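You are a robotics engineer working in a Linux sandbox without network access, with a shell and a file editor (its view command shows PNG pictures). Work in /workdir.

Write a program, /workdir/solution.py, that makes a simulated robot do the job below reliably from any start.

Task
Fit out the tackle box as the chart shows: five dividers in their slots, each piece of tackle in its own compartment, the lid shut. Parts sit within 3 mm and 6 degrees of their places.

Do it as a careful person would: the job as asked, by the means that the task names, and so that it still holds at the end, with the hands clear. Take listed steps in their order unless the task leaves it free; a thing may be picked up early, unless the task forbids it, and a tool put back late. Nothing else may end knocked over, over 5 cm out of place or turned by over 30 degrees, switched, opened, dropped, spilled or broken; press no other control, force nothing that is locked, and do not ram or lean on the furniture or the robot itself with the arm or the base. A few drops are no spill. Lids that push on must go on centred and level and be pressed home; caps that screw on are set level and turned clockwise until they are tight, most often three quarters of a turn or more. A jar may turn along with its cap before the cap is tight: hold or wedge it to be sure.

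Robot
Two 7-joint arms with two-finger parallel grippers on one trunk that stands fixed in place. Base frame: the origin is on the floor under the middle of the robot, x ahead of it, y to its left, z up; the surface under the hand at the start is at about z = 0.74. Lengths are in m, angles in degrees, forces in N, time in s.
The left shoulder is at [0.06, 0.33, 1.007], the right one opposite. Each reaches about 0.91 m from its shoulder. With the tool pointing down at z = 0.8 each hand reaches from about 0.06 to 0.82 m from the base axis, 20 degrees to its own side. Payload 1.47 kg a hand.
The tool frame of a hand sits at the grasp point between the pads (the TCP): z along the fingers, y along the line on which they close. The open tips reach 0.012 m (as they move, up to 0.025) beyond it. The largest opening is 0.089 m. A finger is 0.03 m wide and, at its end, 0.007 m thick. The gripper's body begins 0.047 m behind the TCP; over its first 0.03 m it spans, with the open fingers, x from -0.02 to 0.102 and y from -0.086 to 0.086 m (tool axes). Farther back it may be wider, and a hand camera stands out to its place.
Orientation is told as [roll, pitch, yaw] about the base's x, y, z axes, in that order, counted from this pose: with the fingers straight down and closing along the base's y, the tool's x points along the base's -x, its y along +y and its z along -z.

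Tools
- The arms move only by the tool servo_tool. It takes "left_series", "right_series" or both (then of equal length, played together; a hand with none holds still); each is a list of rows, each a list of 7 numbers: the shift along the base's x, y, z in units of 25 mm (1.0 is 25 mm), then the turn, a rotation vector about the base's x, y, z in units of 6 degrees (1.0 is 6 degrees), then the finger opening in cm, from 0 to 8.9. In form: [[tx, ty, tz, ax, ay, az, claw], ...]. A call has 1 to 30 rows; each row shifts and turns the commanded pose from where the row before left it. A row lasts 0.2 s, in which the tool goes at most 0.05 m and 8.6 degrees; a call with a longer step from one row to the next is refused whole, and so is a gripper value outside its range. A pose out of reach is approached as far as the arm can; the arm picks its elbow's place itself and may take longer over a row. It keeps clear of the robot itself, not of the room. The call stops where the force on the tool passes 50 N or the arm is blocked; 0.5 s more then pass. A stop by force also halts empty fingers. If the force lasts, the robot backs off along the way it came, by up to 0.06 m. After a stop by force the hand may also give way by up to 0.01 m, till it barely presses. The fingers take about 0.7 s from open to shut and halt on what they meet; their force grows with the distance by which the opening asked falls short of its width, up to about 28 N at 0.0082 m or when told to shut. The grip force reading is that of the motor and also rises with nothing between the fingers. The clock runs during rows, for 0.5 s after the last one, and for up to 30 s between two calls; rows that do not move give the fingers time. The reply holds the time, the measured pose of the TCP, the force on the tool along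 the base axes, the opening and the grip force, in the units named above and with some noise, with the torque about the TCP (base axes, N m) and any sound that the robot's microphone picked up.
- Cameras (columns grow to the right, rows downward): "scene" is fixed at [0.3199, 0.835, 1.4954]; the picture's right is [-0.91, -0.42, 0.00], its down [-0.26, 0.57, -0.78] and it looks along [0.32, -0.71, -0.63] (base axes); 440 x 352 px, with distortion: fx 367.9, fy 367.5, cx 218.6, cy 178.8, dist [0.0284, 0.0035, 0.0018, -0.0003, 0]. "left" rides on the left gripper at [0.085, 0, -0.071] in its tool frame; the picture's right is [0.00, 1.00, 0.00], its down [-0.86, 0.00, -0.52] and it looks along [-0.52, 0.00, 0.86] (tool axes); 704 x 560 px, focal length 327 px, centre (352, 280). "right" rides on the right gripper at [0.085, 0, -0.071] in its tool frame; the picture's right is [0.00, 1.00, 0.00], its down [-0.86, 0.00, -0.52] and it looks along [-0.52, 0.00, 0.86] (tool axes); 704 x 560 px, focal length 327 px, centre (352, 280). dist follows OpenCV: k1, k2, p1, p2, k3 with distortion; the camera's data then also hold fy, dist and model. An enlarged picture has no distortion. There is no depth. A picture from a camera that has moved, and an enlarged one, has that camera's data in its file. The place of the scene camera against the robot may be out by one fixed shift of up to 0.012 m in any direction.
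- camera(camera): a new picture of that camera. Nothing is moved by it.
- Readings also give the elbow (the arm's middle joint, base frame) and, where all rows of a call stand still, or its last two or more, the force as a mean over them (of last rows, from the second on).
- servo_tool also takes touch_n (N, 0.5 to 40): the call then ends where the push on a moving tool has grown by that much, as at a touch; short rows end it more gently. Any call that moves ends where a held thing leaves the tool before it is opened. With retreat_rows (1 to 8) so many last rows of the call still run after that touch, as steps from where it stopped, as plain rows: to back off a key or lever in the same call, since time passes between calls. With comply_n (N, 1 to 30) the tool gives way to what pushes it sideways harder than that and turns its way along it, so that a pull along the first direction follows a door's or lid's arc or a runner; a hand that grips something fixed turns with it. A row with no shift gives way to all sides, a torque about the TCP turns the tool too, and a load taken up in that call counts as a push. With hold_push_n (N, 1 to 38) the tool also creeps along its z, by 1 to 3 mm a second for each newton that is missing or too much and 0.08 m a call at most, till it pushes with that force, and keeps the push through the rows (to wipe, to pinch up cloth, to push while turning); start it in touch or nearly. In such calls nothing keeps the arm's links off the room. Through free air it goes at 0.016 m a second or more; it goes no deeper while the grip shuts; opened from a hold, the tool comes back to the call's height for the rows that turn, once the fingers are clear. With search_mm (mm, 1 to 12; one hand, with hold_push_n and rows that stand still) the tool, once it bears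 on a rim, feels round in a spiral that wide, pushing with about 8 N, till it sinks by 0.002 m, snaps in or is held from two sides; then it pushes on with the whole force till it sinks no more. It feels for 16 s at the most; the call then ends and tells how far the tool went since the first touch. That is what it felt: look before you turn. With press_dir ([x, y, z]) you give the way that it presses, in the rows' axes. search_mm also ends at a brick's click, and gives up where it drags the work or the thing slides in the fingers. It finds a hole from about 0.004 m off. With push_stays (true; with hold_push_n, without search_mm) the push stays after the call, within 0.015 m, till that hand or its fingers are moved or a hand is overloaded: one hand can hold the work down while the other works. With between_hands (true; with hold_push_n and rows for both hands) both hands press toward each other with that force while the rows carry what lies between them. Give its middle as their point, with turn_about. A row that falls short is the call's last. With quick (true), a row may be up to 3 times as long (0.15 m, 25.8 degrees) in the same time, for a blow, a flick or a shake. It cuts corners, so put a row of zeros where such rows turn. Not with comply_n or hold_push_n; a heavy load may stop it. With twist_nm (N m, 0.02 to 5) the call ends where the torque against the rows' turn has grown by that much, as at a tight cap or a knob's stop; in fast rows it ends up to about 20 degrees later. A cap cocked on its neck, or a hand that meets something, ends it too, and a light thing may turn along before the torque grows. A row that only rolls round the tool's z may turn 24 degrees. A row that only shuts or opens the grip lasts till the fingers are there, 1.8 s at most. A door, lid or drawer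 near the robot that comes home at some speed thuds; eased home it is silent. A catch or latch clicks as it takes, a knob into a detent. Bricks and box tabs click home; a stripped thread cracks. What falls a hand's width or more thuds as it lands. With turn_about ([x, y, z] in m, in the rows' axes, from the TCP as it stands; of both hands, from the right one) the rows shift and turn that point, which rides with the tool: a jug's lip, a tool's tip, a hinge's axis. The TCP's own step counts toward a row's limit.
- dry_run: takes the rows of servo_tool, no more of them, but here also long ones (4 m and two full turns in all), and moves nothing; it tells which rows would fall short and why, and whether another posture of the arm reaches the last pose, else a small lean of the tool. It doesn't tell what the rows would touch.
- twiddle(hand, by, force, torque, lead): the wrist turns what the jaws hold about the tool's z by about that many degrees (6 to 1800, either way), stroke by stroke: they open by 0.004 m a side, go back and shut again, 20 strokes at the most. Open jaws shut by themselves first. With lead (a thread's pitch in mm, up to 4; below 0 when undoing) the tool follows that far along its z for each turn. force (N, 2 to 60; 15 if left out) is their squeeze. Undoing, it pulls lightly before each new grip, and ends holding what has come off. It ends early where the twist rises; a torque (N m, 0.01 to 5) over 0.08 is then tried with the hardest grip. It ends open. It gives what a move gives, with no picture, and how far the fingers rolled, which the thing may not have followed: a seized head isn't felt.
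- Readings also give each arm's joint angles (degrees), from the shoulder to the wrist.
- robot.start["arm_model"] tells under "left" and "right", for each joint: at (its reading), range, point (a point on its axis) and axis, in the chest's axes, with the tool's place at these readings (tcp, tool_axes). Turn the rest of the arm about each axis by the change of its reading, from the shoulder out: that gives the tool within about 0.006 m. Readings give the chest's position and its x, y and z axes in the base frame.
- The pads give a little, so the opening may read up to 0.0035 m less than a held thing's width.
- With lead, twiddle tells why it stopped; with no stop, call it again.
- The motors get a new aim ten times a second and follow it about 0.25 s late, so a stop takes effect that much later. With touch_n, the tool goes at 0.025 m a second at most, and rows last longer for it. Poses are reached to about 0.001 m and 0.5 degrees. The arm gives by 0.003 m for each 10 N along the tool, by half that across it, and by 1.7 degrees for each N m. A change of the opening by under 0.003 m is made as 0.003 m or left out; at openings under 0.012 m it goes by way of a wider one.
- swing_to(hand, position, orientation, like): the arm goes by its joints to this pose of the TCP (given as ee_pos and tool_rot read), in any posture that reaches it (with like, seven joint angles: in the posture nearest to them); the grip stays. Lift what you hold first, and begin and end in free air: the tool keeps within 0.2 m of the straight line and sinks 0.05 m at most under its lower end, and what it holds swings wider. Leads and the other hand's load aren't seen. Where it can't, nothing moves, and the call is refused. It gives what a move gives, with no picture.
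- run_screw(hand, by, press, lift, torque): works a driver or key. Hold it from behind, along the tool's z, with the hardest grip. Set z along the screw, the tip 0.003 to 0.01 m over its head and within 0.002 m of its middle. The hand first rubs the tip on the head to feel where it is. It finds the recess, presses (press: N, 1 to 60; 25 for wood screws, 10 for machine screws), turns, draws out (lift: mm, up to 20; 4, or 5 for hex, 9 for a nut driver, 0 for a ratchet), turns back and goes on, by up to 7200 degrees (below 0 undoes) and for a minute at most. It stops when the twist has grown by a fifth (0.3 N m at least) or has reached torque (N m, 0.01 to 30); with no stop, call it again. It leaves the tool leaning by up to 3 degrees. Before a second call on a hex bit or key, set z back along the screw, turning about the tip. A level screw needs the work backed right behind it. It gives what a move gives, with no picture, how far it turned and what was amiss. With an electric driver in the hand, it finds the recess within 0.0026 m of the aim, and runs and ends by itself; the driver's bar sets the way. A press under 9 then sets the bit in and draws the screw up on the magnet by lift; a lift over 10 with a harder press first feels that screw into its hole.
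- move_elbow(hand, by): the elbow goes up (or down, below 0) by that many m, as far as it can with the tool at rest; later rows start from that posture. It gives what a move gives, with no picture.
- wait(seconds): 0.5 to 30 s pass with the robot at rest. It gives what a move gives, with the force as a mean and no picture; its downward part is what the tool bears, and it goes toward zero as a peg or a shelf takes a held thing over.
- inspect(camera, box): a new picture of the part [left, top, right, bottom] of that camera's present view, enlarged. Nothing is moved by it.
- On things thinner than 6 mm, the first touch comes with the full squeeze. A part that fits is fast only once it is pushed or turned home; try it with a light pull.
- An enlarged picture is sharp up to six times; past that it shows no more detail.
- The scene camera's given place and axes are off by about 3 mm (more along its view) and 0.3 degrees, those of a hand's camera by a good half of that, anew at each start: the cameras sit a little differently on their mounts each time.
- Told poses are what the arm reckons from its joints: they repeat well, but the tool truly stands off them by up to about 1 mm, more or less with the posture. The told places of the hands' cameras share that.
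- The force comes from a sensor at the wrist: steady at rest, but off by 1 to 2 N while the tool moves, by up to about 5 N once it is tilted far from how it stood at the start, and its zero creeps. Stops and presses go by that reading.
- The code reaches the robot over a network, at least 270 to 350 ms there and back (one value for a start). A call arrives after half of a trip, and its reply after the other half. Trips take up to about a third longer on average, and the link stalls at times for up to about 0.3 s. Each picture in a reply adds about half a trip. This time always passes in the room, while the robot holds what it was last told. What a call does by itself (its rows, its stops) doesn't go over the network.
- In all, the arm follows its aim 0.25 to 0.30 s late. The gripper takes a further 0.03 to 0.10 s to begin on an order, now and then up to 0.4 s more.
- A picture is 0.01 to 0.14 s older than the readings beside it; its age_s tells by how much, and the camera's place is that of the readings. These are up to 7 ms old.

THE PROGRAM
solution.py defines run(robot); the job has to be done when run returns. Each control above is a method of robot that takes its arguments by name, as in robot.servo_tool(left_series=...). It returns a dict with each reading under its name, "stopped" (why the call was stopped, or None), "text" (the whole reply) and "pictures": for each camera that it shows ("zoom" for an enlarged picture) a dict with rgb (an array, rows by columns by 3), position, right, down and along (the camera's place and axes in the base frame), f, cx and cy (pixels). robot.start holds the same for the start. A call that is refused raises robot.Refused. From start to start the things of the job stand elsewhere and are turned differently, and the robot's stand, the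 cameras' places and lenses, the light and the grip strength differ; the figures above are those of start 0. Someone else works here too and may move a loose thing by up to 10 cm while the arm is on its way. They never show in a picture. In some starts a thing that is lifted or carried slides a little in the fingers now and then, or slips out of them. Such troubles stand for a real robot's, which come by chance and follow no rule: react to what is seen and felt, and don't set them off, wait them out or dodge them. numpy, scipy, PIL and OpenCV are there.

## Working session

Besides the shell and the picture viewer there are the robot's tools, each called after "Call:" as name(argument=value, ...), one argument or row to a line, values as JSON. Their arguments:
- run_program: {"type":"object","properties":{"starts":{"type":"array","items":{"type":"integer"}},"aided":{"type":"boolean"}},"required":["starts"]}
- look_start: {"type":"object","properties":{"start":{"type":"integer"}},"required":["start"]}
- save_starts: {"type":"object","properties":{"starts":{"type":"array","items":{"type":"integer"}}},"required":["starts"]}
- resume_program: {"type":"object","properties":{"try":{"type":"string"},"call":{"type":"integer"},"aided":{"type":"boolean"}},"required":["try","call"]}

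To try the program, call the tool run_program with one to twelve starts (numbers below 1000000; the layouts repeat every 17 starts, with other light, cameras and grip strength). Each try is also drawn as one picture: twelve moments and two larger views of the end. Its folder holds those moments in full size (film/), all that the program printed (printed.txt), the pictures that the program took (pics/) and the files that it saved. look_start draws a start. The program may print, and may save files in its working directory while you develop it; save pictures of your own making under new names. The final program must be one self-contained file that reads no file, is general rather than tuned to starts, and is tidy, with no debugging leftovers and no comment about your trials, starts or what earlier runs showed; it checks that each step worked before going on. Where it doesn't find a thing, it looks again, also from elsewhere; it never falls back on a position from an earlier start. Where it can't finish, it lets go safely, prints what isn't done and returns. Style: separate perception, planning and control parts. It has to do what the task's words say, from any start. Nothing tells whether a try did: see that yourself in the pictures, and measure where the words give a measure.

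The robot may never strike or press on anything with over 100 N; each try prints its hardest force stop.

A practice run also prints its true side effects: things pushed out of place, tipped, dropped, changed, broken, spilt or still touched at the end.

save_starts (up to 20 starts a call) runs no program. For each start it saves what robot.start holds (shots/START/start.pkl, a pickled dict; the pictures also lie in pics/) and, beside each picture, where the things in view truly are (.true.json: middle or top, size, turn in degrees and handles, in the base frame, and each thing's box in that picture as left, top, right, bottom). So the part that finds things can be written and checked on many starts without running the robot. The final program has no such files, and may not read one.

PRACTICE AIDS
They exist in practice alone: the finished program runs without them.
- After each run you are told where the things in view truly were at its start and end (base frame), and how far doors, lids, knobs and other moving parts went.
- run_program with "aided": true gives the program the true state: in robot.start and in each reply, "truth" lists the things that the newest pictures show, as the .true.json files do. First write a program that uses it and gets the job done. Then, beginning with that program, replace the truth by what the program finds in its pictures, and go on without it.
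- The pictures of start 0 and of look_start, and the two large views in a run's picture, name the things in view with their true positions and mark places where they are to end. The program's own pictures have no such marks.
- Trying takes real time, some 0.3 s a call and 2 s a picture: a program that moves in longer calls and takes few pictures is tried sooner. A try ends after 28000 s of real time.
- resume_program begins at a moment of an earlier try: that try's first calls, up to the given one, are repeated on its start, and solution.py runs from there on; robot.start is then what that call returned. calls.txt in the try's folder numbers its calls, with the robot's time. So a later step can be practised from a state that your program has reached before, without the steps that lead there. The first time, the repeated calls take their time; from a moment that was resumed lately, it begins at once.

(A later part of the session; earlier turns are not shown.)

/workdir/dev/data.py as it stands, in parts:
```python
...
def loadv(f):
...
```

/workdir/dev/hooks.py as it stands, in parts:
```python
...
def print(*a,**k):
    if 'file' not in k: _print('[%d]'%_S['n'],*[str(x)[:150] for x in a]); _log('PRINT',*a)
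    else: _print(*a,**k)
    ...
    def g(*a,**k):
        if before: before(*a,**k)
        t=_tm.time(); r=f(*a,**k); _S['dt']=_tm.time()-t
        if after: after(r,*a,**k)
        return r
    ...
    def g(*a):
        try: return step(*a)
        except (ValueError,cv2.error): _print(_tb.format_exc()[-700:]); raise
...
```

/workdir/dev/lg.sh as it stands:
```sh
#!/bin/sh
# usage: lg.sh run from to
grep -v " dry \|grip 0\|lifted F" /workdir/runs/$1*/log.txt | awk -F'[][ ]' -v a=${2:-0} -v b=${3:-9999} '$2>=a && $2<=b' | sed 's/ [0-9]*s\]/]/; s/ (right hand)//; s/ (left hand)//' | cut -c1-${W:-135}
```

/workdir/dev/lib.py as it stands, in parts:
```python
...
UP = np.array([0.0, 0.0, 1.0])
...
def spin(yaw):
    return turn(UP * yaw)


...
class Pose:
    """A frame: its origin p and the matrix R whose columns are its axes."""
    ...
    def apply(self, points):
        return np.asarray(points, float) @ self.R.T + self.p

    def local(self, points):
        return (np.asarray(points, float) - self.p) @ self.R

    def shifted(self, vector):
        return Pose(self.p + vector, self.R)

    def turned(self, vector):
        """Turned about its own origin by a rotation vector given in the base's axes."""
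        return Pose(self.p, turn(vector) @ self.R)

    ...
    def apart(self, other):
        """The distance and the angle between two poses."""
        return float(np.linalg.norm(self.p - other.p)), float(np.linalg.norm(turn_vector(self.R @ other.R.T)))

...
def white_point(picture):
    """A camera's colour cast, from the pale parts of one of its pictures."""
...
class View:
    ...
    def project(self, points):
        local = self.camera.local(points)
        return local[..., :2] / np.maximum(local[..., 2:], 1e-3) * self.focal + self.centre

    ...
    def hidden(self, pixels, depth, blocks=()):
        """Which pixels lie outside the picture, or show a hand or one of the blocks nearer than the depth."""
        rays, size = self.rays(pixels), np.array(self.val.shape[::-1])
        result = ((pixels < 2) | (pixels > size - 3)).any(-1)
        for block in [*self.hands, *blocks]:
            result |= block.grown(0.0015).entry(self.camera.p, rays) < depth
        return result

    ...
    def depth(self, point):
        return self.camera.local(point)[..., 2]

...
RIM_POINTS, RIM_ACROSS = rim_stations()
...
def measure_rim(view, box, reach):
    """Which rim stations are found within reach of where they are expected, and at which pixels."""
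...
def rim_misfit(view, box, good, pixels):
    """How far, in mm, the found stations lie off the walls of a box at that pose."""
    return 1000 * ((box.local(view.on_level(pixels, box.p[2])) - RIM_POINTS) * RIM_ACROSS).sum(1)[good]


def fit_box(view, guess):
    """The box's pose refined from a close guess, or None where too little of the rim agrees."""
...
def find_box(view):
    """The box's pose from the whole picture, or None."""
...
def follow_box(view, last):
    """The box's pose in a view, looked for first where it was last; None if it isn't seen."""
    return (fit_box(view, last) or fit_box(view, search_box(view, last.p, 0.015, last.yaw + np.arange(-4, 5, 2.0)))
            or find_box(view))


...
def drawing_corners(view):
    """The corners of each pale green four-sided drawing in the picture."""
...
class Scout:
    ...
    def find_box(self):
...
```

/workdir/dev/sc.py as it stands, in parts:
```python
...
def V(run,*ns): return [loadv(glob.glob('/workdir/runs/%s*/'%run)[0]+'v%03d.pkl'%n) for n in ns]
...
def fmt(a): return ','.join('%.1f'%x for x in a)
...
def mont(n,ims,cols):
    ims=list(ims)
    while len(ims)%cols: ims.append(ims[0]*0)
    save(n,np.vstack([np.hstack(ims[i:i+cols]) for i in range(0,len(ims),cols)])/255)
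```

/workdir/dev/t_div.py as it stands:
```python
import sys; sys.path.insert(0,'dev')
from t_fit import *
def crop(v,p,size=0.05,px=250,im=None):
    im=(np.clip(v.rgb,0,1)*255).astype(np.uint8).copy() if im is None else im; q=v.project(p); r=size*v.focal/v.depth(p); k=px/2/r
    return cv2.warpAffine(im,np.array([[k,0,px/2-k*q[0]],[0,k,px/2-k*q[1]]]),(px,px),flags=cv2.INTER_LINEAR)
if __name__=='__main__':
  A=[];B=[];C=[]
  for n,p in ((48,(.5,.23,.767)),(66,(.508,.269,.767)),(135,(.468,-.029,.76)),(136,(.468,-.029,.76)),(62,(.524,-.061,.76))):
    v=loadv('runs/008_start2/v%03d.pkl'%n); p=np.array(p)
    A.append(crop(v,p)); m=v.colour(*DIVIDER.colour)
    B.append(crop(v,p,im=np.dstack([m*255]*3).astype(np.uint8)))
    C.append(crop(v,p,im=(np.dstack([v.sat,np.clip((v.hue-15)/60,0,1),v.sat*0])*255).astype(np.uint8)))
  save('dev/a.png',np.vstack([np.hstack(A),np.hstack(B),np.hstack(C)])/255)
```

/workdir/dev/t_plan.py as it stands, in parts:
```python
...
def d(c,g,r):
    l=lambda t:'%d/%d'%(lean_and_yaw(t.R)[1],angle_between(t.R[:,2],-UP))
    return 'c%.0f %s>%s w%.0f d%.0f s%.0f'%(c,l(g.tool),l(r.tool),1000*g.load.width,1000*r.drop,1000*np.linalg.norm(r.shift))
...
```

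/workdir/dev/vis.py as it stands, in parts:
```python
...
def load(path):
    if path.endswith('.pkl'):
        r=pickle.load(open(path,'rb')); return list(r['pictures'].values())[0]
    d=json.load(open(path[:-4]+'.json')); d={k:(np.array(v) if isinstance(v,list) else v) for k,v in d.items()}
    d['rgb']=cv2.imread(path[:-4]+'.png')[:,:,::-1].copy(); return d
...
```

```bash
cd /workdir; W=130 dev/lg.sh 031_start34 1 330 | grep -v "can't get where" | head -70; cat src/f_chart.py
```

```text
[9] cal left [ 0.0013  0.0011 -0.004 ] [-0.   -0.08 -0.21] [0.6305 0.0052 0.776 ] -4.1
[11] chart [(0, 1), (0, 4), (1, 2), (1, 5), (2, 3)] [(2, 0, 1), (2, 3, 1), (1, 0, 1), (1, 2, 1), (1, 5, 1), (0, 0, 1), (0, 1, 1), 
[21] survey left False div 0.76 div 0.75 div 0.80 div 0.77 div 0.83 board None rack 656,248,746
[28] cal right [-0.0022 -0.0025 -0.0038] [-0.1   0.1   0.24] [0.6298 0.0048 0.776 ] -4.6
[38] survey right False min 0.84 pen 0.89 cra 0.87 pop 0.86 sin 0.76 bea 0.89 flo 0.74 lea 0.89 board 615,-285,746 rack 656,248,74
[44] PRINT pushed the box
[45] PRINT box moved 11,-5,0
[49] choose divider 3s left 667,169,793 y-172 l8 open 21/3.0 -> 636,-75,784 y175 l8 drop 0 shift 0
[51] confirm True m0.76 err 1,-1,1 yaw -0 tilt 0/0
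[56] picked gap 0.0027
[62] in_hand True err 1,-1,1 yaw -0 tilt 0/0 moved 1.3mm 0.3deg gap 0.0027
[63] let go 637,-71,786 y175 l8 drop 2 F [-0.5, 0.2, 2.5]
[69] slot (1, 5) True err 0,-0,-0 yaw 0 tilt 0/0
[70] choose divider 0s left 661,208,791 y-172 l0 open 21/3.0 -> 584,-29,783 y175 l0 drop 0 shift 0
[72] confirm True m0.75 err 2,0,1 yaw -0 tilt 0/0
[77] picked gap 0.0027
[81] in_hand True err 1,-0,2 yaw -0 tilt 1/0 moved 2.1mm 1.0deg gap 0.0027
[82] let go 584,-29,780 y176 l1 drop -1 F [-0.1, -0.1, -0.3]
[88] slot (0, 4) True err 1,0,4 yaw -1 tilt 0/0
[89] choose divider 0s left 654,247,793 y-172 l8 open 21/3.0 -> 696,-1,784 y-5 l8 drop 0 shift 0
[91] confirm True m0.80 err 1,1,1 yaw -0 tilt 0/0
[96] picked gap 0.0027
[102] in_hand True err 0,-0,0 yaw -0 tilt 0/0 moved 1.8mm 0.7deg gap 0.0027
[103] let go 692,-0,785 y-4 l8 drop 1 F [-0.2, 0.0, 0.0]
[109] slot (2, 3) True err -0,0,-0 yaw -1 tilt 0/0
[110] choose divider 0s left 649,287,791 y-172 l0 open 21/3.0 -> 642,41,783 y175 l0 drop 0 shift 0
[112] confirm True m0.77 err 1,0,1 yaw -0 tilt 0/0
[117]   reply ['stopped in row 6: the held thing left the tool; the commanded pose is now the measured one']
[117] PRINT Setback: the divider slipped out.
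[123] inspect True divider m0.88 err -1,0,-7 yaw -81 tilt 90/90  [120, 123]
[123] choose divider 0s None
[123] choose divider 0s None
[126] choose divider 3s left 648,270,779 y-73 l34 open 55/50.0 -> 489,20,769 y-5 l34 drop 2 shift 0
[128] confirm False m0.88 err -1,0,-7 yaw -81 tilt 90/90
[128] PRINT Setback: the divider has moved.
[134] inspect True divider m0.88 err -1,-1,-7 yaw -77 tilt 90/90  [131, 134]
[134] choose divider 0s None
[134] choose divider 0s None
[134] choose divider 0s None
[140]   reply ["stopped in row 7: the force on the tool changed by as much as was asked; the commanded pose now lies on the row's 
[142] PRINT drag divider True 3 603,255,840 y180 l15 6s
[148] inspect True divider m0.87 err 1,-0,-4 yaw -1 tilt 90/72  [145, 148]
[148] choose divider 0s None
[149] choose divider 1s left 626,271,779 y-83 l34 open 68/50.0 -> 464,22,767 y175 l56 drop 0 shift 0
[151] confirm True m0.71 err 3,-0,-4 yaw 0 tilt 90/72
[156] picked gap 0.0502
[158] let go 463,22,766 y175 l56 drop 0 F [-0.1, -0.3, -0.1]
[160] PRINT set down divider 489,20,754
[167] inspect True divider m0.77 err 4,-1,9 yaw -24 tilt 84/90  [163, 167]
[167] choose divider 0s None
[167] choose divider 1s None
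[170] choose divider 1s left 501,9,774 y-101 l10 open 49/31.0 -> 490,8,768 y-94 l9 drop 2 shift 0
[172] confirm False m0.77 err 4,-1,9 yaw -24 tilt 84/90
[172] PRINT Setback: the divider has moved.
[179] inspect True divider m0.78 err 1,-0,9 yaw -17 tilt 84/90  [175, 179]
[179] choose divider 0s None
[179] choose divider 1s None
[182] choose divider 2s left 499,9,774 y-94 l10 open 49/31.0 -> 490,8,768 y-94 l9 drop 2 shift 0
[184] confirm True m0.80 err -0,-1,9 yaw -17 tilt 84/90
[190] PRINT Setback: the fingers missed the divider.
[197] inspect True divider m0.77 err 1,-0,9 yaw -17 tilt 84/90  [193, 197]
[197] choose divider 0s None
[197] choose divider 1s None
[200] choose divider 1s left 499,28,779 y-94 l10 open 49/31.0 -> 491,28,768 y-94 l9 drop 2 shift 0
[202] confirm True m0.78 err -0,-1,9 yaw -17 tilt 84/90
[208] PRINT Setback: the fingers missed the divider.
[214] inspect True divider m0.77 err 1,-0,9 yaw -17 tilt 84/90  [211, 214]
[214] choose divider 0s None
[214] choose divider 1s None
[219]   reply ['left hand out of reach, approached as far as the arm can: row 10 (row 10: joint 6, 7 at its end (1 is at the shoul

# ---- The chart -------------------------------------------------------------------------------------------------------

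PALE_GREEN = ((60, 130), (0.08, 0.42), (0.3, 1))


@dataclass(frozen=True)
class Compartment:
    """The part of a lane between two slots; head is +1 where the thing in it points to the left, else -1."""
    lane: int
    left: int
    right: int
    head: int = 1

    @property
    def ends(self):
        return np.array([slot_y(self.right) + DIVIDER.half[1] * (self.right <= SLOTS),
                         slot_y(self.left) - DIVIDER.half[1] * (self.left > 0)])

    @property
    def middle(self):
        return np.array([lane_x(self.lane), self.ends.mean(), 0.0])

    @property
    def half(self):
        return np.array([LANE_PITCH - WALL, np.ptp(self.ends)]) / 2


@dataclass(frozen=True, eq=False)
class Chart:
    """What the chart asks for, and the room that it takes up."""
    slots: list
    compartments: dict
    block: Block


def drawing_corners(view):
    """The corners of each pale green four-sided drawing in the picture."""
    green = cv2.morphologyEx(view.colour(*PALE_GREEN).astype(np.uint8), cv2.MORPH_OPEN, disc(1))
    for contour in cv2.findContours(cv2.morphologyEx(green, cv2.MORPH_CLOSE, disc(5)), cv2.RETR_EXTERNAL,
                                    cv2.CHAIN_APPROX_NONE)[0]:
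        hull = cv2.convexHull(contour)
        corners = cv2.approxPolyDP(hull, 0.03 * cv2.arcLength(hull, True), True)[:, 0]
        if len(corners) == 4 and cv2.contourArea(contour) > max(5000, 0.7 * cv2.contourArea(hull)):
            yield sharpen_corners(corners.astype(float), contour[:, 0].astype(float))


def sharpen_corners(corners, contour):
    """Where the lines meet that fit the contour along each of the four sides."""
    lines = []
    for start, end in zip(corners, np.roll(corners, -1, 0)):
        offsets = np.abs((contour - start) @ (unit(end - start)[::-1] * [1, -1]))
        *along, x, y = cv2.fitLine(contour[offsets < 4].astype(np.float32), cv2.DIST_HUBER, 0, 0.01, 0.01)[:, 0]
        lines.append(np.cross([x, y, 1], [x + along[0], y + along[1], 1]))
    meetings = np.cross(np.roll(lines, 1, 0), lines)
    return meetings[:, :2] / meetings[:, 2:]


def read_drawing(view, corners):
    """The slots and compartments in a drawing whose corners are front right, front left, back left, back right."""
    outline = (BOX_HALF - WALL) * [[-1, -1], [-1, 1], [1, 1], [1, -1]]
    to_picture = cv2.getPerspectiveTransform(outline.astype(np.float32), corners.astype(np.float32))

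    def shown(mask, middle, half):
        points = grid(*(np.arange(m - h, m + h, 0.0005) for m, h in zip(middle, half)))
        columns, rows = cv2.perspectiveTransform(points[None], to_picture)[0].T
        return points, ndimage.map_coordinates(mask.astype(np.uint8), [rows, columns], order=0) > 0

    def solid(mask):
        return cv2.morphologyEx(mask.astype(np.uint8), cv2.MORPH_OPEN, disc(2))

    yellow = view.colour((30, 55), (0.5, 1), (0.3, 1))
    if shown(yellow, (-BOX_HALF[0] - 0.006, 0), (0.006, 0.015))[1].mean() < 0.25:
        return None
    slots = [(lane, slot) for lane in range(LANES) for slot in range(1, SLOTS + 1)
             if shown(yellow, (lane_x(lane), slot_y(slot)), (0.018, 0.005))[1].mean() > 0.12]
    cells = []
    for lane in range(LANES):
        ends = [0, *(slot for row, slot in slots if row == lane), SLOTS + 1]
        cells += [Compartment(lane, left, right) for left, right in zip(ends, ends[1:])]
    paper = view.colour(*PALE_GREEN) & (cv2.fillConvexPoly(np.zeros(view.val.shape), corners.astype(np.int32), 1) > 0)
    white = (view.val > 0.8 * np.median(view.val[paper])) & (view.sat < 0.2) & ~view.colour(
        (50, 140), (0.6 * np.median(view.sat[paper]), 1))
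    grey = (view.val < 0.75 * np.median(view.val[paper])) & (view.sat < 0.25) & ~paper
    inks = [solid({FLOAT: white, SINKER: grey}.get(kind, view.colour(*kind.colour))) for kind in TACKLE]
    areas = np.array([[shown(ink, cell.middle[:2], cell.half - 0.002)[1].sum() for cell in cells] for ink in inks])
    kinds, places = linear_sum_assignment(-np.sqrt(areas))
    if len(kinds) < len(TACKLE) or areas[kinds, places].min() < 150:
        return None
    compartments = {}
    for kind, ink, cell in zip(TACKLE, inks, (cells[place] for place in places)):
        points, body = shown(ink, cell.middle[:2], cell.half - 0.002)
        if kind is FLOAT:
            sign = -shown(view.colour(*kind.colour), cell.middle[:2], cell.half - 0.002)[1].astype(float)
        elif kind is POPPER:
            sign = shown(solid(white), cell.middle[:2], cell.half - 0.002)[1]
        else:
            shade = shown(view.val < 0.6 * np.median(view.val[ink > 0]), cell.middle[:2], cell.half - 0.002)[1]
            spread = (points - points[body].mean(0)) / points[body].std(0)
            sign = shade & (np.linalg.norm(spread, axis=1) < 1.7)
        leftward = (sign * (points[:, 1] - points[body, 1].mean())).sum()
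        compartments[kind] = replace(cell, head=1 if leftward >= 0 else -1)
    return slots, compartments


def chart_block(view, corners):
    """The room that the chart and its stand take up."""
    outline = np.pad(DRAWING_HALF * [[-1, -1], [-1, 1], [1, 1], [1, -1]], ((0, 0), (0, 1)))
    _, rotation, position = cv2.solvePnP(outline, (corners - view.centre) / view.focal, np.eye(3), None,
                                         flags=cv2.SOLVEPNP_IPPE)
    sheet = view.camera @ Pose(position[:, 0], cv2.Rodrigues(rotation)[0])
    return Block.spanning((-0.15, -0.205, 0.003), (0.165, 0.205, -0.03), sheet)


def read_chart(view):
    """The chart, or None where the view doesn't show all of it clearly."""
    for corners in drawing_corners(view):
        sides = np.linspace(corners, np.roll(corners, 1, 0), 12).reshape(-1, 2)
        if view.hidden(sides + 0.03 * (sides - corners.mean(0)), 0.2).any():
            continue
        if cv2.contourArea(corners.astype(np.float32), oriented=True) < 0:
            corners = corners[::-1]
        for turned in (np.roll(corners, steps, 0) for steps in range(4)):
            reading = read_drawing(view, turned)
            if reading and len(reading[0]) == DIVIDER_COUNT:
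                return Chart(*reading, chart_block(view, turned))
    return None
```

```bash
cd /workdir; ls runs/031_start20/*.pkl | head -14 | tr '\n' ' '; python3 - <<'E'
import sys; sys.path.insert(0,'dev')
from sc import *
ns=[int(f[-7:-4]) for f in sorted(glob.glob('runs/031_start20/v*.pkl'))][4:13]
vs=V('031_start20',*ns)
mont('dev/a.png',[cv2.resize((np.clip(v.rgb,0,1)*255).astype(np.uint8),(440,350)) for v in vs],3)
print([len(list(drawing_corners(v))) for v in vs])
E
```

```text
runs/031_start20/v003.pkl runs/031_start20/v005.pkl runs/031_start20/v007.pkl runs/031_start20/v009.pkl runs/031_start20/v011.pkl runs/031_start20/v015.pkl runs/031_start20/v017.pkl runs/031_start20/v021.pkl runs/031_start20/v023.pkl runs/031_start20/v025.pkl runs/031_start20/v027.pkl runs/031_start20/v029.pkl runs/031_start20/v032.pkl runs/031_start20/v034.pkl [0, 0, 0, 0, 0, 0, 0, 0, 0]
```

View /workdir/dev/a.png

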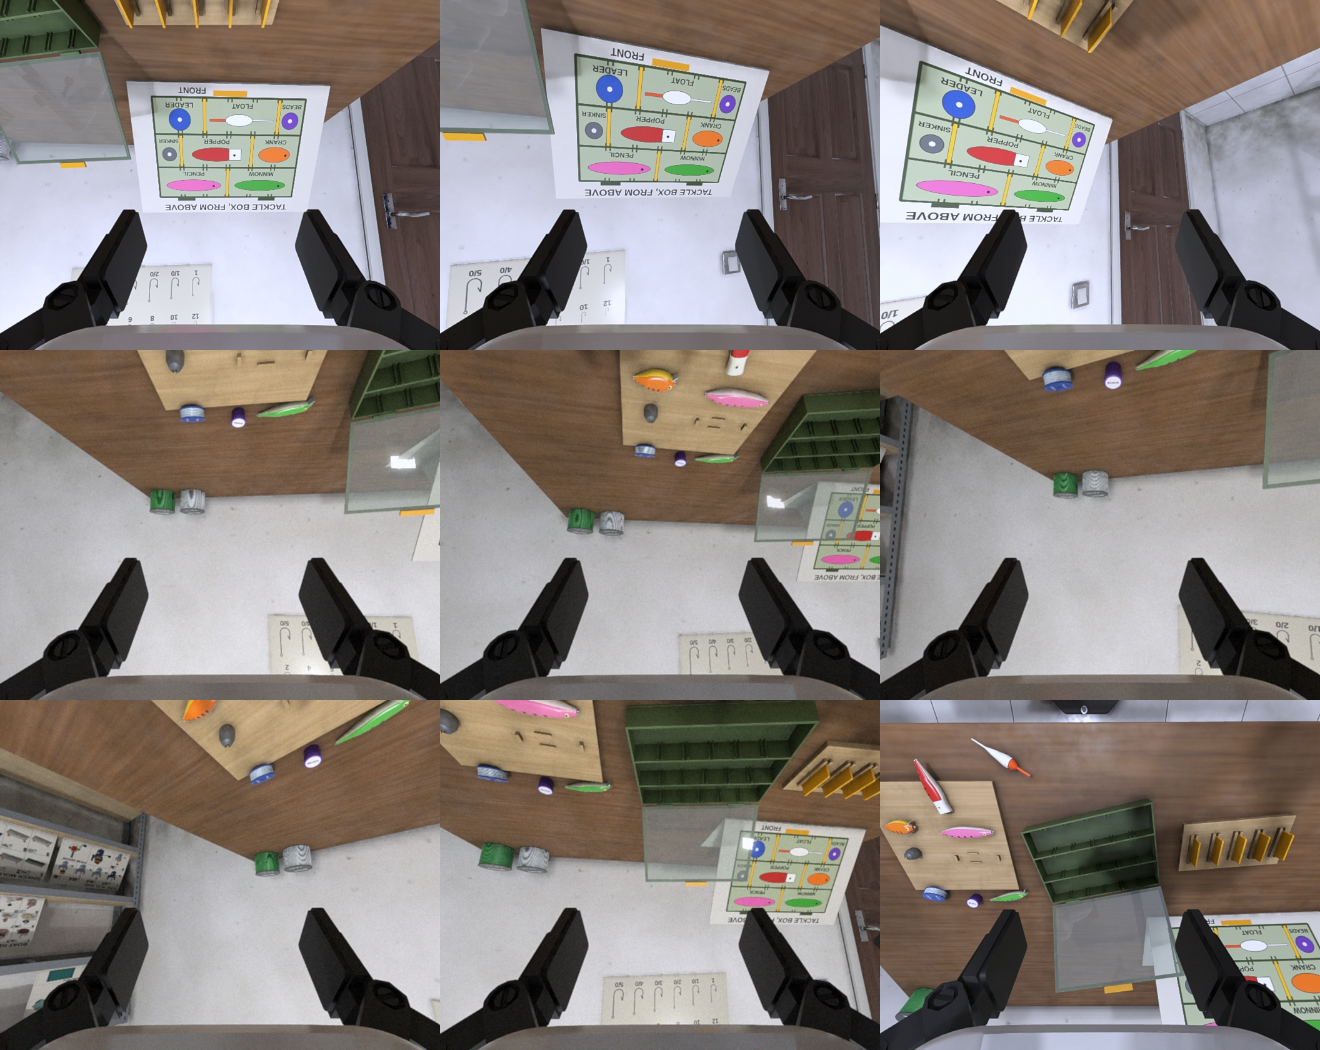

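```bash
cd /workdir; sed -n 1,50p src/c_view.py; sed -n 56,90p src/c_view.py; python3 - <<'E'
import sys; sys.path.insert(0,'dev')
from sc import *
ims=[]
for run in sorted(glob.glob('runs/031*')+glob.glob('runs/029*')):
    ns=[int(f[-7:-4]) for f in sorted(glob.glob(run+'/v*.pkl'))][:25]
    vs=V(run[5:],*ns)
    for side in ('left','right'):
        v=[v for v in vs if v.side==side][0]
        print(run[5:],side,np.round(v.d['white'],2),end=' | ')
    print()
E
ls runs/031_start20/pics | head -5; cat dev/wb.py | head -30
```

```text
# ======================================================================================================================
# Perception
# ======================================================================================================================

TINTS = 80


def white_point(picture):
    """A camera's colour cast, from the pale parts of one of its pictures."""
    rgb = cv2.GaussianBlur(np.asarray(picture["rgb"], np.float32) / 255, (0, 0), 1.5).reshape(-1, 3)
    high, low = rgb.max(1), rgb.min(1)
    pale = rgb[(high > 0.35) & (high < 0.95) & (low > 0.78 * high)]
    white = np.median(pale, 0) if len(pale) > 500 else np.ones(3, np.float32)
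    return white / white.mean()


class View:
    """A hand camera's picture with the camera's pose, corrected for its colour cast and the error of its mount."""

    def __init__(self, picture, side, mount_error, white, hands):
        axes = np.column_stack([picture["right"], picture["down"], picture["along"]])
        self.told = Pose(np.array(picture["position"], float), Rotation.from_matrix(axes).as_matrix())
        self.camera = self.told @ mount_error
        self.focal = float(picture["f"])
        self.centre = np.array([picture["cx"], picture["cy"]], float) - 0.5
        self.rgb = np.asarray(picture["rgb"], np.float32) / 255 / white
        self.hue, self.sat, self.val = cv2.split(cv2.cvtColor(cv2.GaussianBlur(self.rgb, (0, 0), 0.8),
                                                              cv2.COLOR_RGB2HSV))
        self.side, self.hands, self._masks = side, list(hands), {}

    @cached_property
    def tint(self):
        """Each pixel's colour, apart from its brightness, as two indices below TINTS."""
        level = np.log(cv2.GaussianBlur(self.rgb, (0, 0), 0.8) + 0.04)
        return np.clip((level[..., [0, 2]] - level[..., [1]]) / 0.03 + TINTS / 2, 0, TINTS - 1).astype(np.uint8)

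    def project(self, points):
        local = self.camera.local(points)
        return local[..., :2] / np.maximum(local[..., 2:], 1e-3) * self.focal + self.centre

    def rays(self, pixels):
        flat = (np.asarray(pixels, float) - self.centre) / self.focal
        return np.concatenate([flat, np.ones_like(flat[..., :1])], -1) @ self.camera.R.T

    def on_level(self, pixels, z):
        rays = self.rays(pixels)
        return self.camera.p + rays * (z - self.camera.p[2]) / np.minimum(rays[..., 2:], -1e-3)

    def sample(self, image, points, outside=0.0):
    def hidden(self, pixels, depth, blocks=()):
        """Which pixels lie outside the picture, or show a hand or one of the blocks nearer than the depth."""
        rays, size = self.rays(pixels), np.array(self.val.shape[::-1])
        result = ((pixels < 2) | (pixels > size - 3)).any(-1)
        for block in [*self.hands, *blocks]:
            result |= block.grown(0.0015).entry(self.camera.p, rays) < depth
        return result

    def pixel(self, point):
        return np.clip(np.round(self.project(point)), 0, np.array(self.val.shape[::-1]) - 1).astype(int)

    def faces(self, point, radius):
        """Whether a ball round the point comes into the picture."""
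        depth = self.depth(point)
        return depth > 0.04 and np.linalg.norm(self.project(point) - self.pixel(point)) < radius * self.focal / depth

    def depth(self, point):
        return self.camera.local(point)[..., 2]

    def colour(self, hue, sat=(0, 1), val=(0, 1)):
        """The mask of pixels within the given ranges."""
        if (hue, sat, val) not in self._masks:
            self._masks[hue, sat, val] = (((self.hue - hue[0]) % 360 <= hue[1] - hue[0]) & (self.sat >= sat[0])
                                          & (self.sat <= sat[1]) & (self.val >= val[0])
                                          & (np.minimum(self.val, 1) <= val[1]))
        return self._masks[hue, sat, val]

    def own_colour(self, kind):
        return self.colour(*kind.colour) | self.colour(*kind.glare) if kind.glare else self.colour(*kind.colour)

029_start13 left [1.07 1.   0.93] | 029_start13 right [1.06 1.01 0.94] | 
029_start17 left [1.   1.01 0.99] | 029_start17 right [0.99 1.01 1.  ] | 
029_start18 left [1.08 1.   0.92] | 029_start18 right [1.08 1.01 0.91] | 
029_start19 left [1.04 1.02 0.93] | 029_start19 right [1.02 1.01 0.98] | 
031_start20 left [1.06 1.03 0.91] | 031_start20 right [1.02 1.01 0.97] | 
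031_start21 left [1.01 1.01 0.99] | 031_start21 right [1.03 1.   0.96] | 
031_start22 left [1.08 1.01 0.91] | 031_start22 right [1.03 1.   0.96] | 
031_start23 left [1.04 1.01 0.95] | 031_start23 right [1.   1.01 0.99] | 
031_start24 left [1.05 1.02 0.93] | 031_start24 right [1.07 1.02 0.91] | 
031_start34 left [1.03 1.02 0.95] | 031_start34 right [1.01 1.02 0.97] | 
000_left.json
000_left.png
000_right.json
000_right.png
000_scene.json
import sys; sys.path.insert(0,'dev')
from data import *
from vis import load
from truth import truth
import collections
def white_of(rgb):
    rgb=cv2.GaussianBlur(rgb.astype(np.float32)/255,(0,0),1.5).reshape(-1,3); hi=rgb.max(1); lo=rgb.min(1)
    w=np.median(rgb[(hi>0.35)&(hi<0.95)&(lo>0.78*hi)],0); return w/w.mean()
for s in (0,1,4,6):
    print(s,'start',white_of(load(f'shots/{s}/pics/000_right.png')['rgb']).round(3),[tuple(white_of(pickle.load(open(f'runs/007_start{s}/{n}.pkl','rb'))['pic']['rgb']).round(2).tolist()) for n in ('Rs0','Rs1','Rs2','float0')])
S=collections.defaultdict(list)
for s in range(17):
    for cam in ['left','right']:
        p=load(f'shots/{s}/pics/000_{cam}.png'); w=white_of(p['rgb']); p['rgb']=p['rgb']/w
        v=View(p)
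        for t in truth(s):
            c=np.array(t['centre']); n=t['name']
            if 'lid' in n or 'board' in n or 'box' in n: continue
            F=level_pose(*c,t['yaw']); L={n:(0,0,0.003)}
            if 'float' in n: L={'float tip':(0.02,0,0.002),'float white':(0.006,0,0.002)}
            if 'popper' in n: L={n:(0,0,0.003),'popper white':(-0.034,0,0)}
            if 'spool' in n: L={n:(0.013,0,0.008)}
            for k,o in L.items():
                q=v.project(F.apply(o))
                if 3<q[0]<700 and 3<q[1]<325:
                    i,j=int(round(q[1])),int(round(q[0])); S[k].append((wrap(v.hue[i,j]-60)+60,v.sat[i,j],v.val[i,j]))
        b=[t for t in truth(s) if t['name']=='tackle box'][0]
        X=np.pad(grid(np.linspace(-.16,-.1,6),np.linspace(-.1,.3,12)),((0,0),(0,1)))+[*b['centre'][:2],.74]
        q=v.project(X); q=q[(q[:,0]>3)&(q[:,0]<700)&(q[:,1]>3)&(q[:,1]<325)].astype(int)
        S['table']+=[(v.hue[j,i],v.sat[j,i],v.val[j,i]) for i,j in q]
```

```bash
cd /workdir; python3 - <<'E'
import sys; sys.path.insert(0,'dev')
from sc import *
import pickle
from PIL import Image
def rb(w): return '%+3.0f/%+2.0f'%(100*np.log(w[0]/w[2]),100*np.log(w[1]/np.sqrt(w[0]*w[2])))
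ims=[]
for run in sorted(glob.glob('runs/031*')+glob.glob('runs/029*')+glob.glob('runs/025*')):
    fs=sorted(glob.glob(run+'/v*.pkl'))[:19]; ds=[pickle.load(open(f,'rb')) for f in fs]
    for side in ('left','right'):
        D=[d for d in ds if d['side']==side][:10]
        first=np.array(Image.open(run+'/pics/000_%s.png'%side).convert('RGB'))
        body=np.median(first[535:556,250:450].reshape(-1,3),0)
        print(run[5:],side[0],'first',rb(D[0]['white']),'body',rb(body),'|',' '.join(rb(white_point(d['pic'])) for d in D))
        if run.endswith(('20','34','18')): ims.append(cv2.resize(first,(440,350)))
mont('dev/a.png',ims,3)
E
```

```text
025_start12 l first +11/+3 body +10/+3 | +10/+3 +22/+5 +13/+3 +19/+4 +13/+3 +10/+3 +10/+3 +11/+3 +21/+4 +14/+5
025_start12 r first  +9/+3 body +18/-0 | +21/+5 +15/+3 +19/+5  +8/+3  +9/+3  +9/+3 +20/+5 +10/+4
025_start13 l first +15/+1 body +17/+2 | +15/+1 +23/+3 +13/+1 +14/+1 +18/+2 +14/+1 +14/+1 +15/+2 +15/+1 +18/+2
025_start13 r first +12/+1 body  +8/+0 | +22/+3 +10/+0 +19/+2 +11/+1 +11/+1 +12/+1 +13/+1 +12/+1
025_start15 l first +21/+1 body +19/+1 | +21/+1 +20/+2 +20/+1 +20/+1 +21/+1 +20/+1 +20/+1 +21/+1 +21/+1 +23/+2
025_start15 r first +17/+3 body +15/+2 | +19/+2 +16/+2 +16/+2 +16/+2 +16/+2 +16/+2 +16/+2 +17/+3
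025_start4 l first +11/+3 body  +9/+1 | +10/+2 +15/+3  +8/+1 +19/+4 +13/+3 +10/+2 +10/+2 +14/+3 +22/+4 +18/+5
025_start4 r first +15/+3 body +23/+1 | +22/+5 +22/+4 +21/+7 +12/+2 +13/+2 +13/+2 +21/+4 +13/+2
029_start13 l first +15/+1 body +17/+2 | +15/+1 +23/+3 +13/+1 +14/+1 +18/+2 +14/+1 +14/+1 +16/+2 +14/+1 +18/+2
029_start13 r first +12/+1 body  +8/+0 | +22/+3 +11/+0 +19/+2 +11/+1 +11/+1 +12/+1 +13/+1 +12/+1
029_start17 l first  +1/+2 body  -2/+2 |  +1/+2 +12/+4 +10/+4  +9/+4  +3/+4  +1/+2  +1/+2  +3/+4  +5/+5 +12/+10
029_start17 r first  -1/+2 body  -3/+1 | +10/+4  +8/+3 +10/+3  -2/+2  -1/+2  -1/+2  +7/+3  +0/+2
029_start18 l first +16/+1 body +18/+3 | +16/+1 +16/+3 +12/-1 +14/+0 +17/-0 +13/-1 +13/-1 +13/-1 +16/+0 +20/+5
029_start18 r first +16/+2 body +28/+0 | +18/+4 +15/+2 +15/+2 +16/+2 +16/+2 +16/+2 +17/+3 +17/+2
029_start19 l first +11/+4 body  +4/+0 | +10/+3 +19/+2 +14/+3 +15/+2  +9/+1  +8/+2  +7/+1 +13/+5 +18/+2 +16/+9
029_start19 r first  +4/+1 body  +9/-0 | +16/+2 +13/+2 +15/+2  +4/+0  +4/+0  +5/+1 +13/+2  +5/+1
031_start20 l first +15/+5 body  +1/+1 |  +7/+3 +15/+3  +8/+2 +11/+3  +6/+5  +6/+2  +7/+4  +7/+3 +15/+3  +8/+2
031_start20 r first  +5/+2 body  +2/+0 |  +5/+1  +5/+1  +6/+1  +4/+1  +6/+2
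031_start21 l first  +2/+1 body  +6/+2 |  +4/+2 +10/+2  +9/+2  +9/+3  +3/+1  +2/+1  +2/+1  +8/+8 +10/+2 +11/+10
031_start21 r first  +7/+1 body +14/-0 | +16/+2 +15/+1 +14/+3  +7/-0  +6/-0  +6/+0 +13/+2  +8/-0
031_start22 l first +17/+2 body +19/+4 | +14/+5 +19/+2 +16/+2 +15/+2 +10/+1  +9/+2  +8/+2 +15/+9 +18/+4 +18/+9
031_start22 r first  +7/+1 body +17/-2 | +17/+2 +16/+2 +14/+3  +7/+0  +5/+0  +5/+0 +13/+2  +6/+0
031_start23 l first  +8/+2 body  +3/+1 |  +7/+2 +18/+3 +18/+3 +16/+2  +9/+2  +7/+1  +7/+1  +8/+2  +9/+2 +13/+4
031_start23 r first  +1/+1 body  +8/+1 | +12/+3 +10/+2 +10/+2  +0/+1  +1/+1  +2/+1 +11/+2  +3/+2
031_start24 l first +13/+3 body  +8/+2 | +12/+3 +23/+4 +14/+2 +18/+5 +14/+5 +11/+2 +11/+2 +12/+3 +14/+3 +13/+3
031_start24 r first +16/+4 body  +9/+2 | +21/+4 +18/+4 +20/+4  +9/+2  +9/+2 +11/+2 +18/+4 +10/+2
031_start34 l first  +8/+2 body  +3/+1 |  +7/+2 +19/+3 +10/+2 +17/+3  +8/+3  +6/+2  +6/+2  +9/+3  +8/+3 +15/+3
031_start34 r first  +4/+2 body  +7/+2 | +17/+4 +14/+3 +15/+4  +4/+2  +4/+2  +5/+2 +15/+3  +5/+2
```

View /workdir/dev/a.png

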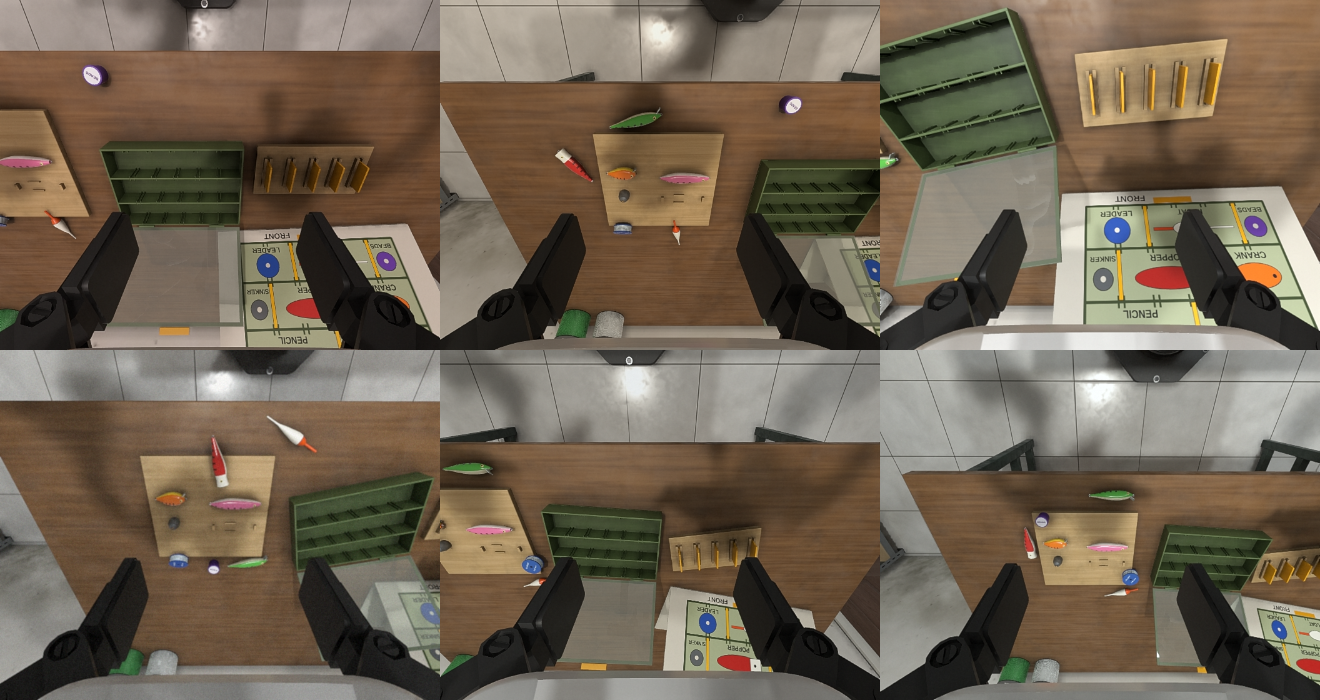

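```bash
cd /workdir; sed -n 60,105p src/d_box.py; W=130 dev/lg.sh 031_start34 215 1000 | awk '{k=$0; sub(/^\[[0-9]*\]/,"",k); if (c[k]++<2) print}' | head -60
```

```text
    return good & (view.sample(box_green(view), found) > 0.5), view.project(found)


def rim_misfit(view, box, good, pixels):
    """How far, in mm, the found stations lie off the walls of a box at that pose."""
    return 1000 * ((box.local(view.on_level(pixels, box.p[2])) - RIM_POINTS) * RIM_ACROSS).sum(1)[good]


def fit_box(view, guess):
    """The box's pose refined from a close guess, or None where too little of the rim agrees."""
    values = np.array([*guess.p * 1000, guess.yaw])

    def pose(v):
        return level_pose(*v[:3] / 1000, v[3])

    for reach in (0.004, 0.002, 0.001):
        good, pixels = measure_rim(view, pose(values), reach)
        if good.sum() < 12:
            return None
        values = least_squares(lambda v: np.append(rim_misfit(view, pose(v), good, pixels), (v[2] - RIM_Z * 1000) / 10),
                               values, loss="cauchy", f_scale=reach * 250).x
    agree = RIM_POINTS[good][np.abs(rim_misfit(view, pose(values), good, pixels)) < 0.5]
    at_ends = np.abs(agree[:, 1]) > BOX_HALF[1] - WALL
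    if len(agree) < 22 or at_ends.sum() < 3 or len(np.unique(agree[~at_ends, 0])) < 3:
        return None
    return pose(values)


def find_box(view):
    """The box's pose from the whole picture, or None."""
    mask = cv2.morphologyEx((box_green(view) & (view.sat > 0.2)).astype(np.uint8), cv2.MORPH_OPEN, np.ones((7, 7)))
    _, _, stats, middles = cv2.connectedComponentsWithStats(mask)
    for index in 1 + np.argsort(-stats[1:, cv2.CC_STAT_AREA])[:2]:
        rough = search_box(view, view.on_level(middles[index], RIM_Z - 0.01), 0.09, np.arange(-45, 46, 2.0))
        box = fit_box(view, rough)
        if box is not None:
            return box
    return None


def follow_box(view, last):
    """The box's pose in a view, looked for first where it was last; None if it isn't seen."""
    return (fit_box(view, last) or fit_box(view, search_box(view, last.p, 0.015, last.yaw + np.arange(-4, 5, 2.0)))
            or find_box(view))


[219]   reply ['left hand out of reach, approached as far as the arm can: row 10 (row 10: joint 6, 7 at its end (1 is at the shoul
[220] choose divider 4s right 499,9,774 y87 l10 open 49/31.0 -> 490,8,768 y86 l9 drop 2 shift 0
[223] confirm False m0.77 err 1,-0,9 yaw -17 tilt 84/90
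[223] PRINT Setback: the divider has moved.
[230] inspect True divider m0.79 err -0,-2,9 yaw -20 tilt 84/90  [226, 230]
[230] choose divider 0s None
[230] choose divider 1s None
[232] unwound right -21,-30,-2,139,-1,70,-163
[233]   reply ['left hand out of reach, approached as far as the arm can: row 1 (row 1: joint 6, 7 at its end (1 is at the shoulde
[234] choose divider 3s right 497,8,774 y83 l10 open 49/31.0 -> 490,8,768 y85 l9 drop 2 shift 0
[237] confirm False m0.79 err -0,-2,9 yaw -20 tilt 84/90
[237] PRINT Setback: the divider has moved.
[243] inspect True divider m0.80 err 1,-2,9 yaw -19 tilt 84/90  [240, 243]
[243] choose divider 0s None
[243] choose divider 1s None
[245] unwound right -18,-29,-5,138,-2,71,-161
[246]   reply ['left hand out of reach, approached as far as the arm can: row 1 (row 1: joint 6, 7 at its end (1 is at the shoulde
[247] choose divider 4s right 499,8,774 y85 l10 open 49/31.0 -> 490,8,768 y85 l9 drop 2 shift 0
[250] confirm False m0.80 err 1,-2,9 yaw -19 tilt 84/90
[256] inspect True divider m0.81 err 1,-1,9 yaw -19 tilt 84/90  [253, 256]
[258] unwound right -18,-29,-4,138,-2,71,-162
[260] choose divider 5s right 499,8,774 y85 l10 open 49/31.0 -> 490,18,768 y85 l9 drop 2 shift 0
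[263] confirm False m0.81 err 1,-1,9 yaw -19 tilt 84/90
[270] inspect True divider m0.80 err 0,-2,9 yaw -20 tilt 84/90  [266, 270]
[272] unwound right -21,-30,-2,139,-1,71,-163
[274] choose divider 3s right 498,7,774 y83 l10 open 49/31.0 -> 490,8,768 y85 l9 drop 2 shift 0
[277] confirm False m0.80 err 0,-2,9 yaw -20 tilt 84/90
[284] inspect True divider m0.79 err 0,-2,9 yaw -21 tilt 84/90  [280, 284]
[286] unwound right -22,-29,-1,138,-1,71,-163
[288] choose divider 4s right 498,7,774 y83 l10 open 49/31.0 -> 490,8,768 y85 l9 drop 2 shift 0
[291] confirm False m0.79 err 0,-2,9 yaw -21 tilt 84/90
[297] inspect True divider m0.80 err 1,-1,9 yaw -19 tilt 84/90  [294, 297]
[299] unwound right -22,-30,-2,139,-1,70,-163
[301] choose divider 4s right 499,8,774 y85 l10 open 49/31.0 -> 490,8,768 y85 l8 drop 2 shift 0
[304] confirm False m0.80 err 1,-1,9 yaw -19 tilt 84/90
[310] inspect True divider m0.81 err 1,-1,9 yaw -19 tilt 84/90  [307, 310]
[312] unwound right -22,-30,-2,139,-1,71,-162
[314] choose divider 5s right 499,8,774 y85 l10 open 49/31.0 -> 490,8,768 y85 l8 drop 2 shift 0
[317] confirm False m0.81 err 1,-1,9 yaw -19 tilt 84/90
[324] inspect True divider m0.79 err 0,-2,9 yaw -21 tilt 84/90  [320, 324]
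[326] unwound right -19,-29,-4,139,-2,70,-162
[328] choose divider 4s right 498,7,774 y83 l10 open 49/31.0 -> 490,8,768 y85 l8 drop 2 shift 0
[331] confirm False m0.79 err 0,-2,9 yaw -21 tilt 84/90
[337] inspect True divider m0.81 err 1,-1,9 yaw -19 tilt 84/90  [334, 337]
[339] unwound right -21,-29,-2,138,-1,71,-162
[341] choose divider 5s right 499,8,774 y84 l10 open 49/31.0 -> 490,8,768 y85 l8 drop 2 shift 0
[351] inspect True divider m0.78 err 1,-2,9 yaw -21 tilt 84/90  [347, 351]
[353] unwound right -19,-30,-4,139,-2,70,-162
[355] choose divider 4s right 498,7,774 y83 l10 open 49/31.0 -> 490,8,768 y85 l8 drop 2 shift 0
[358] confirm False m0.78 err 1,-2,9 yaw -21 tilt 84/90
[364] inspect True divider m0.82 err 1,-1,9 yaw -19 tilt 84/90  [361, 364]
[366] unwound right -22,-29,-2,138,-1,71,-163
[368] choose divider 4s right 499,8,774 y85 l10 open 49/31.0 -> 490,8,768 y85 l8 drop 2 shift 0
[371] confirm False m0.82 err 1,-1,9 yaw -19 tilt 84/90
[377] inspect True divider m0.81 err 1,-2,9 yaw -19 tilt 84/90  [374, 377]
[379] unwound right -21,-30,-2,139,-1,70,-163
[381] choose divider 3s right 499,8,774 y84 l10 open 49/31.0 -> 490,8,768 y85 l8 drop 2 shift 0
[384] confirm False m0.81 err 1,-2,9 yaw -19 tilt 84/90
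[390] inspect True divider m0.80 err 1,-1,9 yaw -19 tilt 84/90  [387, 390]
[392] unwound right -21,-30,-2,139,-1,71,-163
```

```bash
cd /workdir; grep "^\[219 \|^\[233 \|^\[21[5-9] " runs/031_start34/log.txt | cut -c1-330; cat > dev/t_alias.py <<'E'
import sys; sys.path.insert(0,'dev')
from sc import *
import time, collections
rng=np.random.default_rng(int(sys.argv[1])); N=int(sys.argv[2]); C=collections.Counter(); T=0
fs=[f for r in ('029_start13','029_start17','029_start18','029_start19','031_start21','031_start22','031_start23','031_start24') for f in sorted(glob.glob('runs/%s/v*.pkl'%r))]
while sum(C.values())<N:
    f=fs[rng.integers(len(fs))]; v=loadv(f)
    if v.focal>400 or not v.d['box']: continue
    b=fit_box(v,Pose(*v.d['box']))
    if b is None: continue
    t=time.time(); same=follow_box(v,b); T+=time.time()-t
    if same is None or same.apart(b)[0]>.002: print('LOST unmoved',f)
    for mode in ('lane','along','any'):
        d={'lane':b.R@[rng.choice([-1,1])*.054+rng.uniform(-.012,.012),rng.uniform(-.012,.012),0],'along':b.R@[rng.uniform(-.003,.003),rng.choice([-1,1])*rng.uniform(.01,.1),0],'any':spin(rng.uniform(0,360))[:,0]*rng.uniform(.02,.1)}[mode]
        last=b.shifted(d).turned(UP*(rng.uniform(-10,10) if mode=='any' else 0))
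        r=follow_box(v,last); k='none' if r is None else 'ok' if r.apart(b)[0]<.003 else 'WRONG'
        C[mode,k]+=1
        if k=='WRONG' and len(sys.argv)>3: print(f,mode,fmt(b.local(r.p)*1000))
print(sorted(C.items()),'%.2f s per unmoved'%(T/N*3))
E
(python3 dev/t_alias.py 1 150 & python3 dev/t_alias.py 2 150; wait)
```

```text
[215 396s]   dry left hand would fall short: row 2, 3, 4, 5, 6 (row 2: joint 6, 7 at its end (1 is at the shoulder); short by 0.009 m and 26.0 degrees; another posture of the arm reaches the last pose)
[216 396s]   dry left hand would fall short: row 2, 3, 4, 5, 6 (row 2: joint 6, 7 at its end (1 is at the shoulder); short by 0.008 m and 25.0 degrees; another posture of the arm reaches the last pose)
[217 396s]   dry left hand would fall short: row 1, 2, 3, 4 (row 1: joint 6 at its end (1 is at the shoulder); short by 0.012 m and 7.0 degrees; another posture of the arm reaches the last pose)
[218 396s]   dry left hand would fall short: row 2, 3, 4, 5, 6, 7, 8 (row 2: joint 6, 7 at its end (1 is at the shoulder); short by 0.006 m and 31.0 degrees; another posture of the arm reaches the last pose)
[219 405s]   reply ['left hand out of reach, approached as far as the arm can: row 10 (row 10: joint 6, 7 at its end (1 is at the shoulder); short by
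[233 437s]   reply ['left hand out of reach, approached as far as the arm can: row 1 (row 1: joint 6, 7 at its end (1 is at the shoulder); short by 0
[(('along', 'WRONG'), 12), (('along', 'ok'), 38), (('any', 'WRONG'), 14), (('any', 'ok'), 36), (('lane', 'WRONG'), 44), (('lane', 'ok'), 6)] 0.02 s per unmoved
[(('along', 'WRONG'), 12), (('along', 'ok'), 38), (('any', 'WRONG'), 9), (('any', 'ok'), 41), (('lane', 'WRONG'), 43), (('lane', 'ok'), 7)] 0.02 s per unmoved
```

```bash
cd /workdir; cat > /tmp/t.py <<'E'
import sys; sys.path.insert(0,'dev')
from sc import *
import time
rng=np.random.default_rng(0)
fs=[f for r in ('029_start13','029_start17','029_start18','029_start19','031_start21','031_start22','031_start23','031_start24') for f in sorted(glob.glob('runs/%s/v*.pkl'%r))]
def sc(v,b):
    good,px=measure_rim(v,b,0.001); ag=np.zeros(len(good),bool); ag[good]=np.abs(rim_misfit(v,b,good,px))<0.5
    P=b.apply(RIM_POINTS); vis=~v.hidden(v.project(P),v.depth(P))
    return ag.sum(),vis.sum()
R=[];W=[];T=[];F=[]
while len(R)<150:
    f=fs[rng.integers(len(fs))]; v=loadv(f)
    if v.focal>400 or not v.d['box']: continue
    b=fit_box(v,Pose(*v.d['box']))
    if b is None: continue
    a,n=sc(v,b); R.append(a/n)
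    if len(R)%5==0:
        t=time.time(); g=find_box(v); T.append(time.time()-t); F.append('n' if g is None else 'ok' if g.apart(b)[0]<.003 else 'W%d/%d'%(sc(v,g)[0],a))
    for d in ([.054,0,0],[-.054,0,0],[0,.02,0],[0,-.02,0],[0,.0375,0],[0,-.0375,0],[0,.075,0],[0,.01,0],[0,-.01,0]):
        w=fit_box(v,b.shifted(b.R@d))
        if w is not None and w.apart(b)[0]>.003: x,m=sc(v,w); W.append((x/m,a-x,d[0]!=0))
W=np.array(W); print(len(RIM_POINTS)); print('true',np.percentile(R,[0,5,10,25,50,75]).round(2))
for k in (0,1): w=W[W[:,2]==k]; print('wrong',k,len(w),np.percentile(w[:,0],[50,75,90,95,100]).round(2),'lead',np.percentile(w[:,1],[0,2,5,10,25,50]))
print(np.mean(T),F)
E
python3 /tmp/t.py
```

```text
66
true [0.52 0.61 0.65 0.74 0.92 0.98]
wrong 0 70 [0.68 0.77 0.87 0.91 1.  ] lead [-1.   -1.    0.9   5.    7.25 10.  ]
wrong 1 261 [0.69 0.78 0.9  0.96 1.42] lead [-1.  0.  2.  5.  9. 12.]
0.7878761768341065 ['ok', 'ok', 'W40/48', 'ok', 'ok', 'ok', 'ok', 'ok', 'ok', 'ok', 'ok', 'ok', 'W30/38', 'ok', 'ok', 'ok', 'ok', 'ok', 'ok', 'ok', 'ok', 'W39/42', 'ok', 'ok', 'ok', 'ok', 'ok', 'ok', 'W30/34', 'ok']
```

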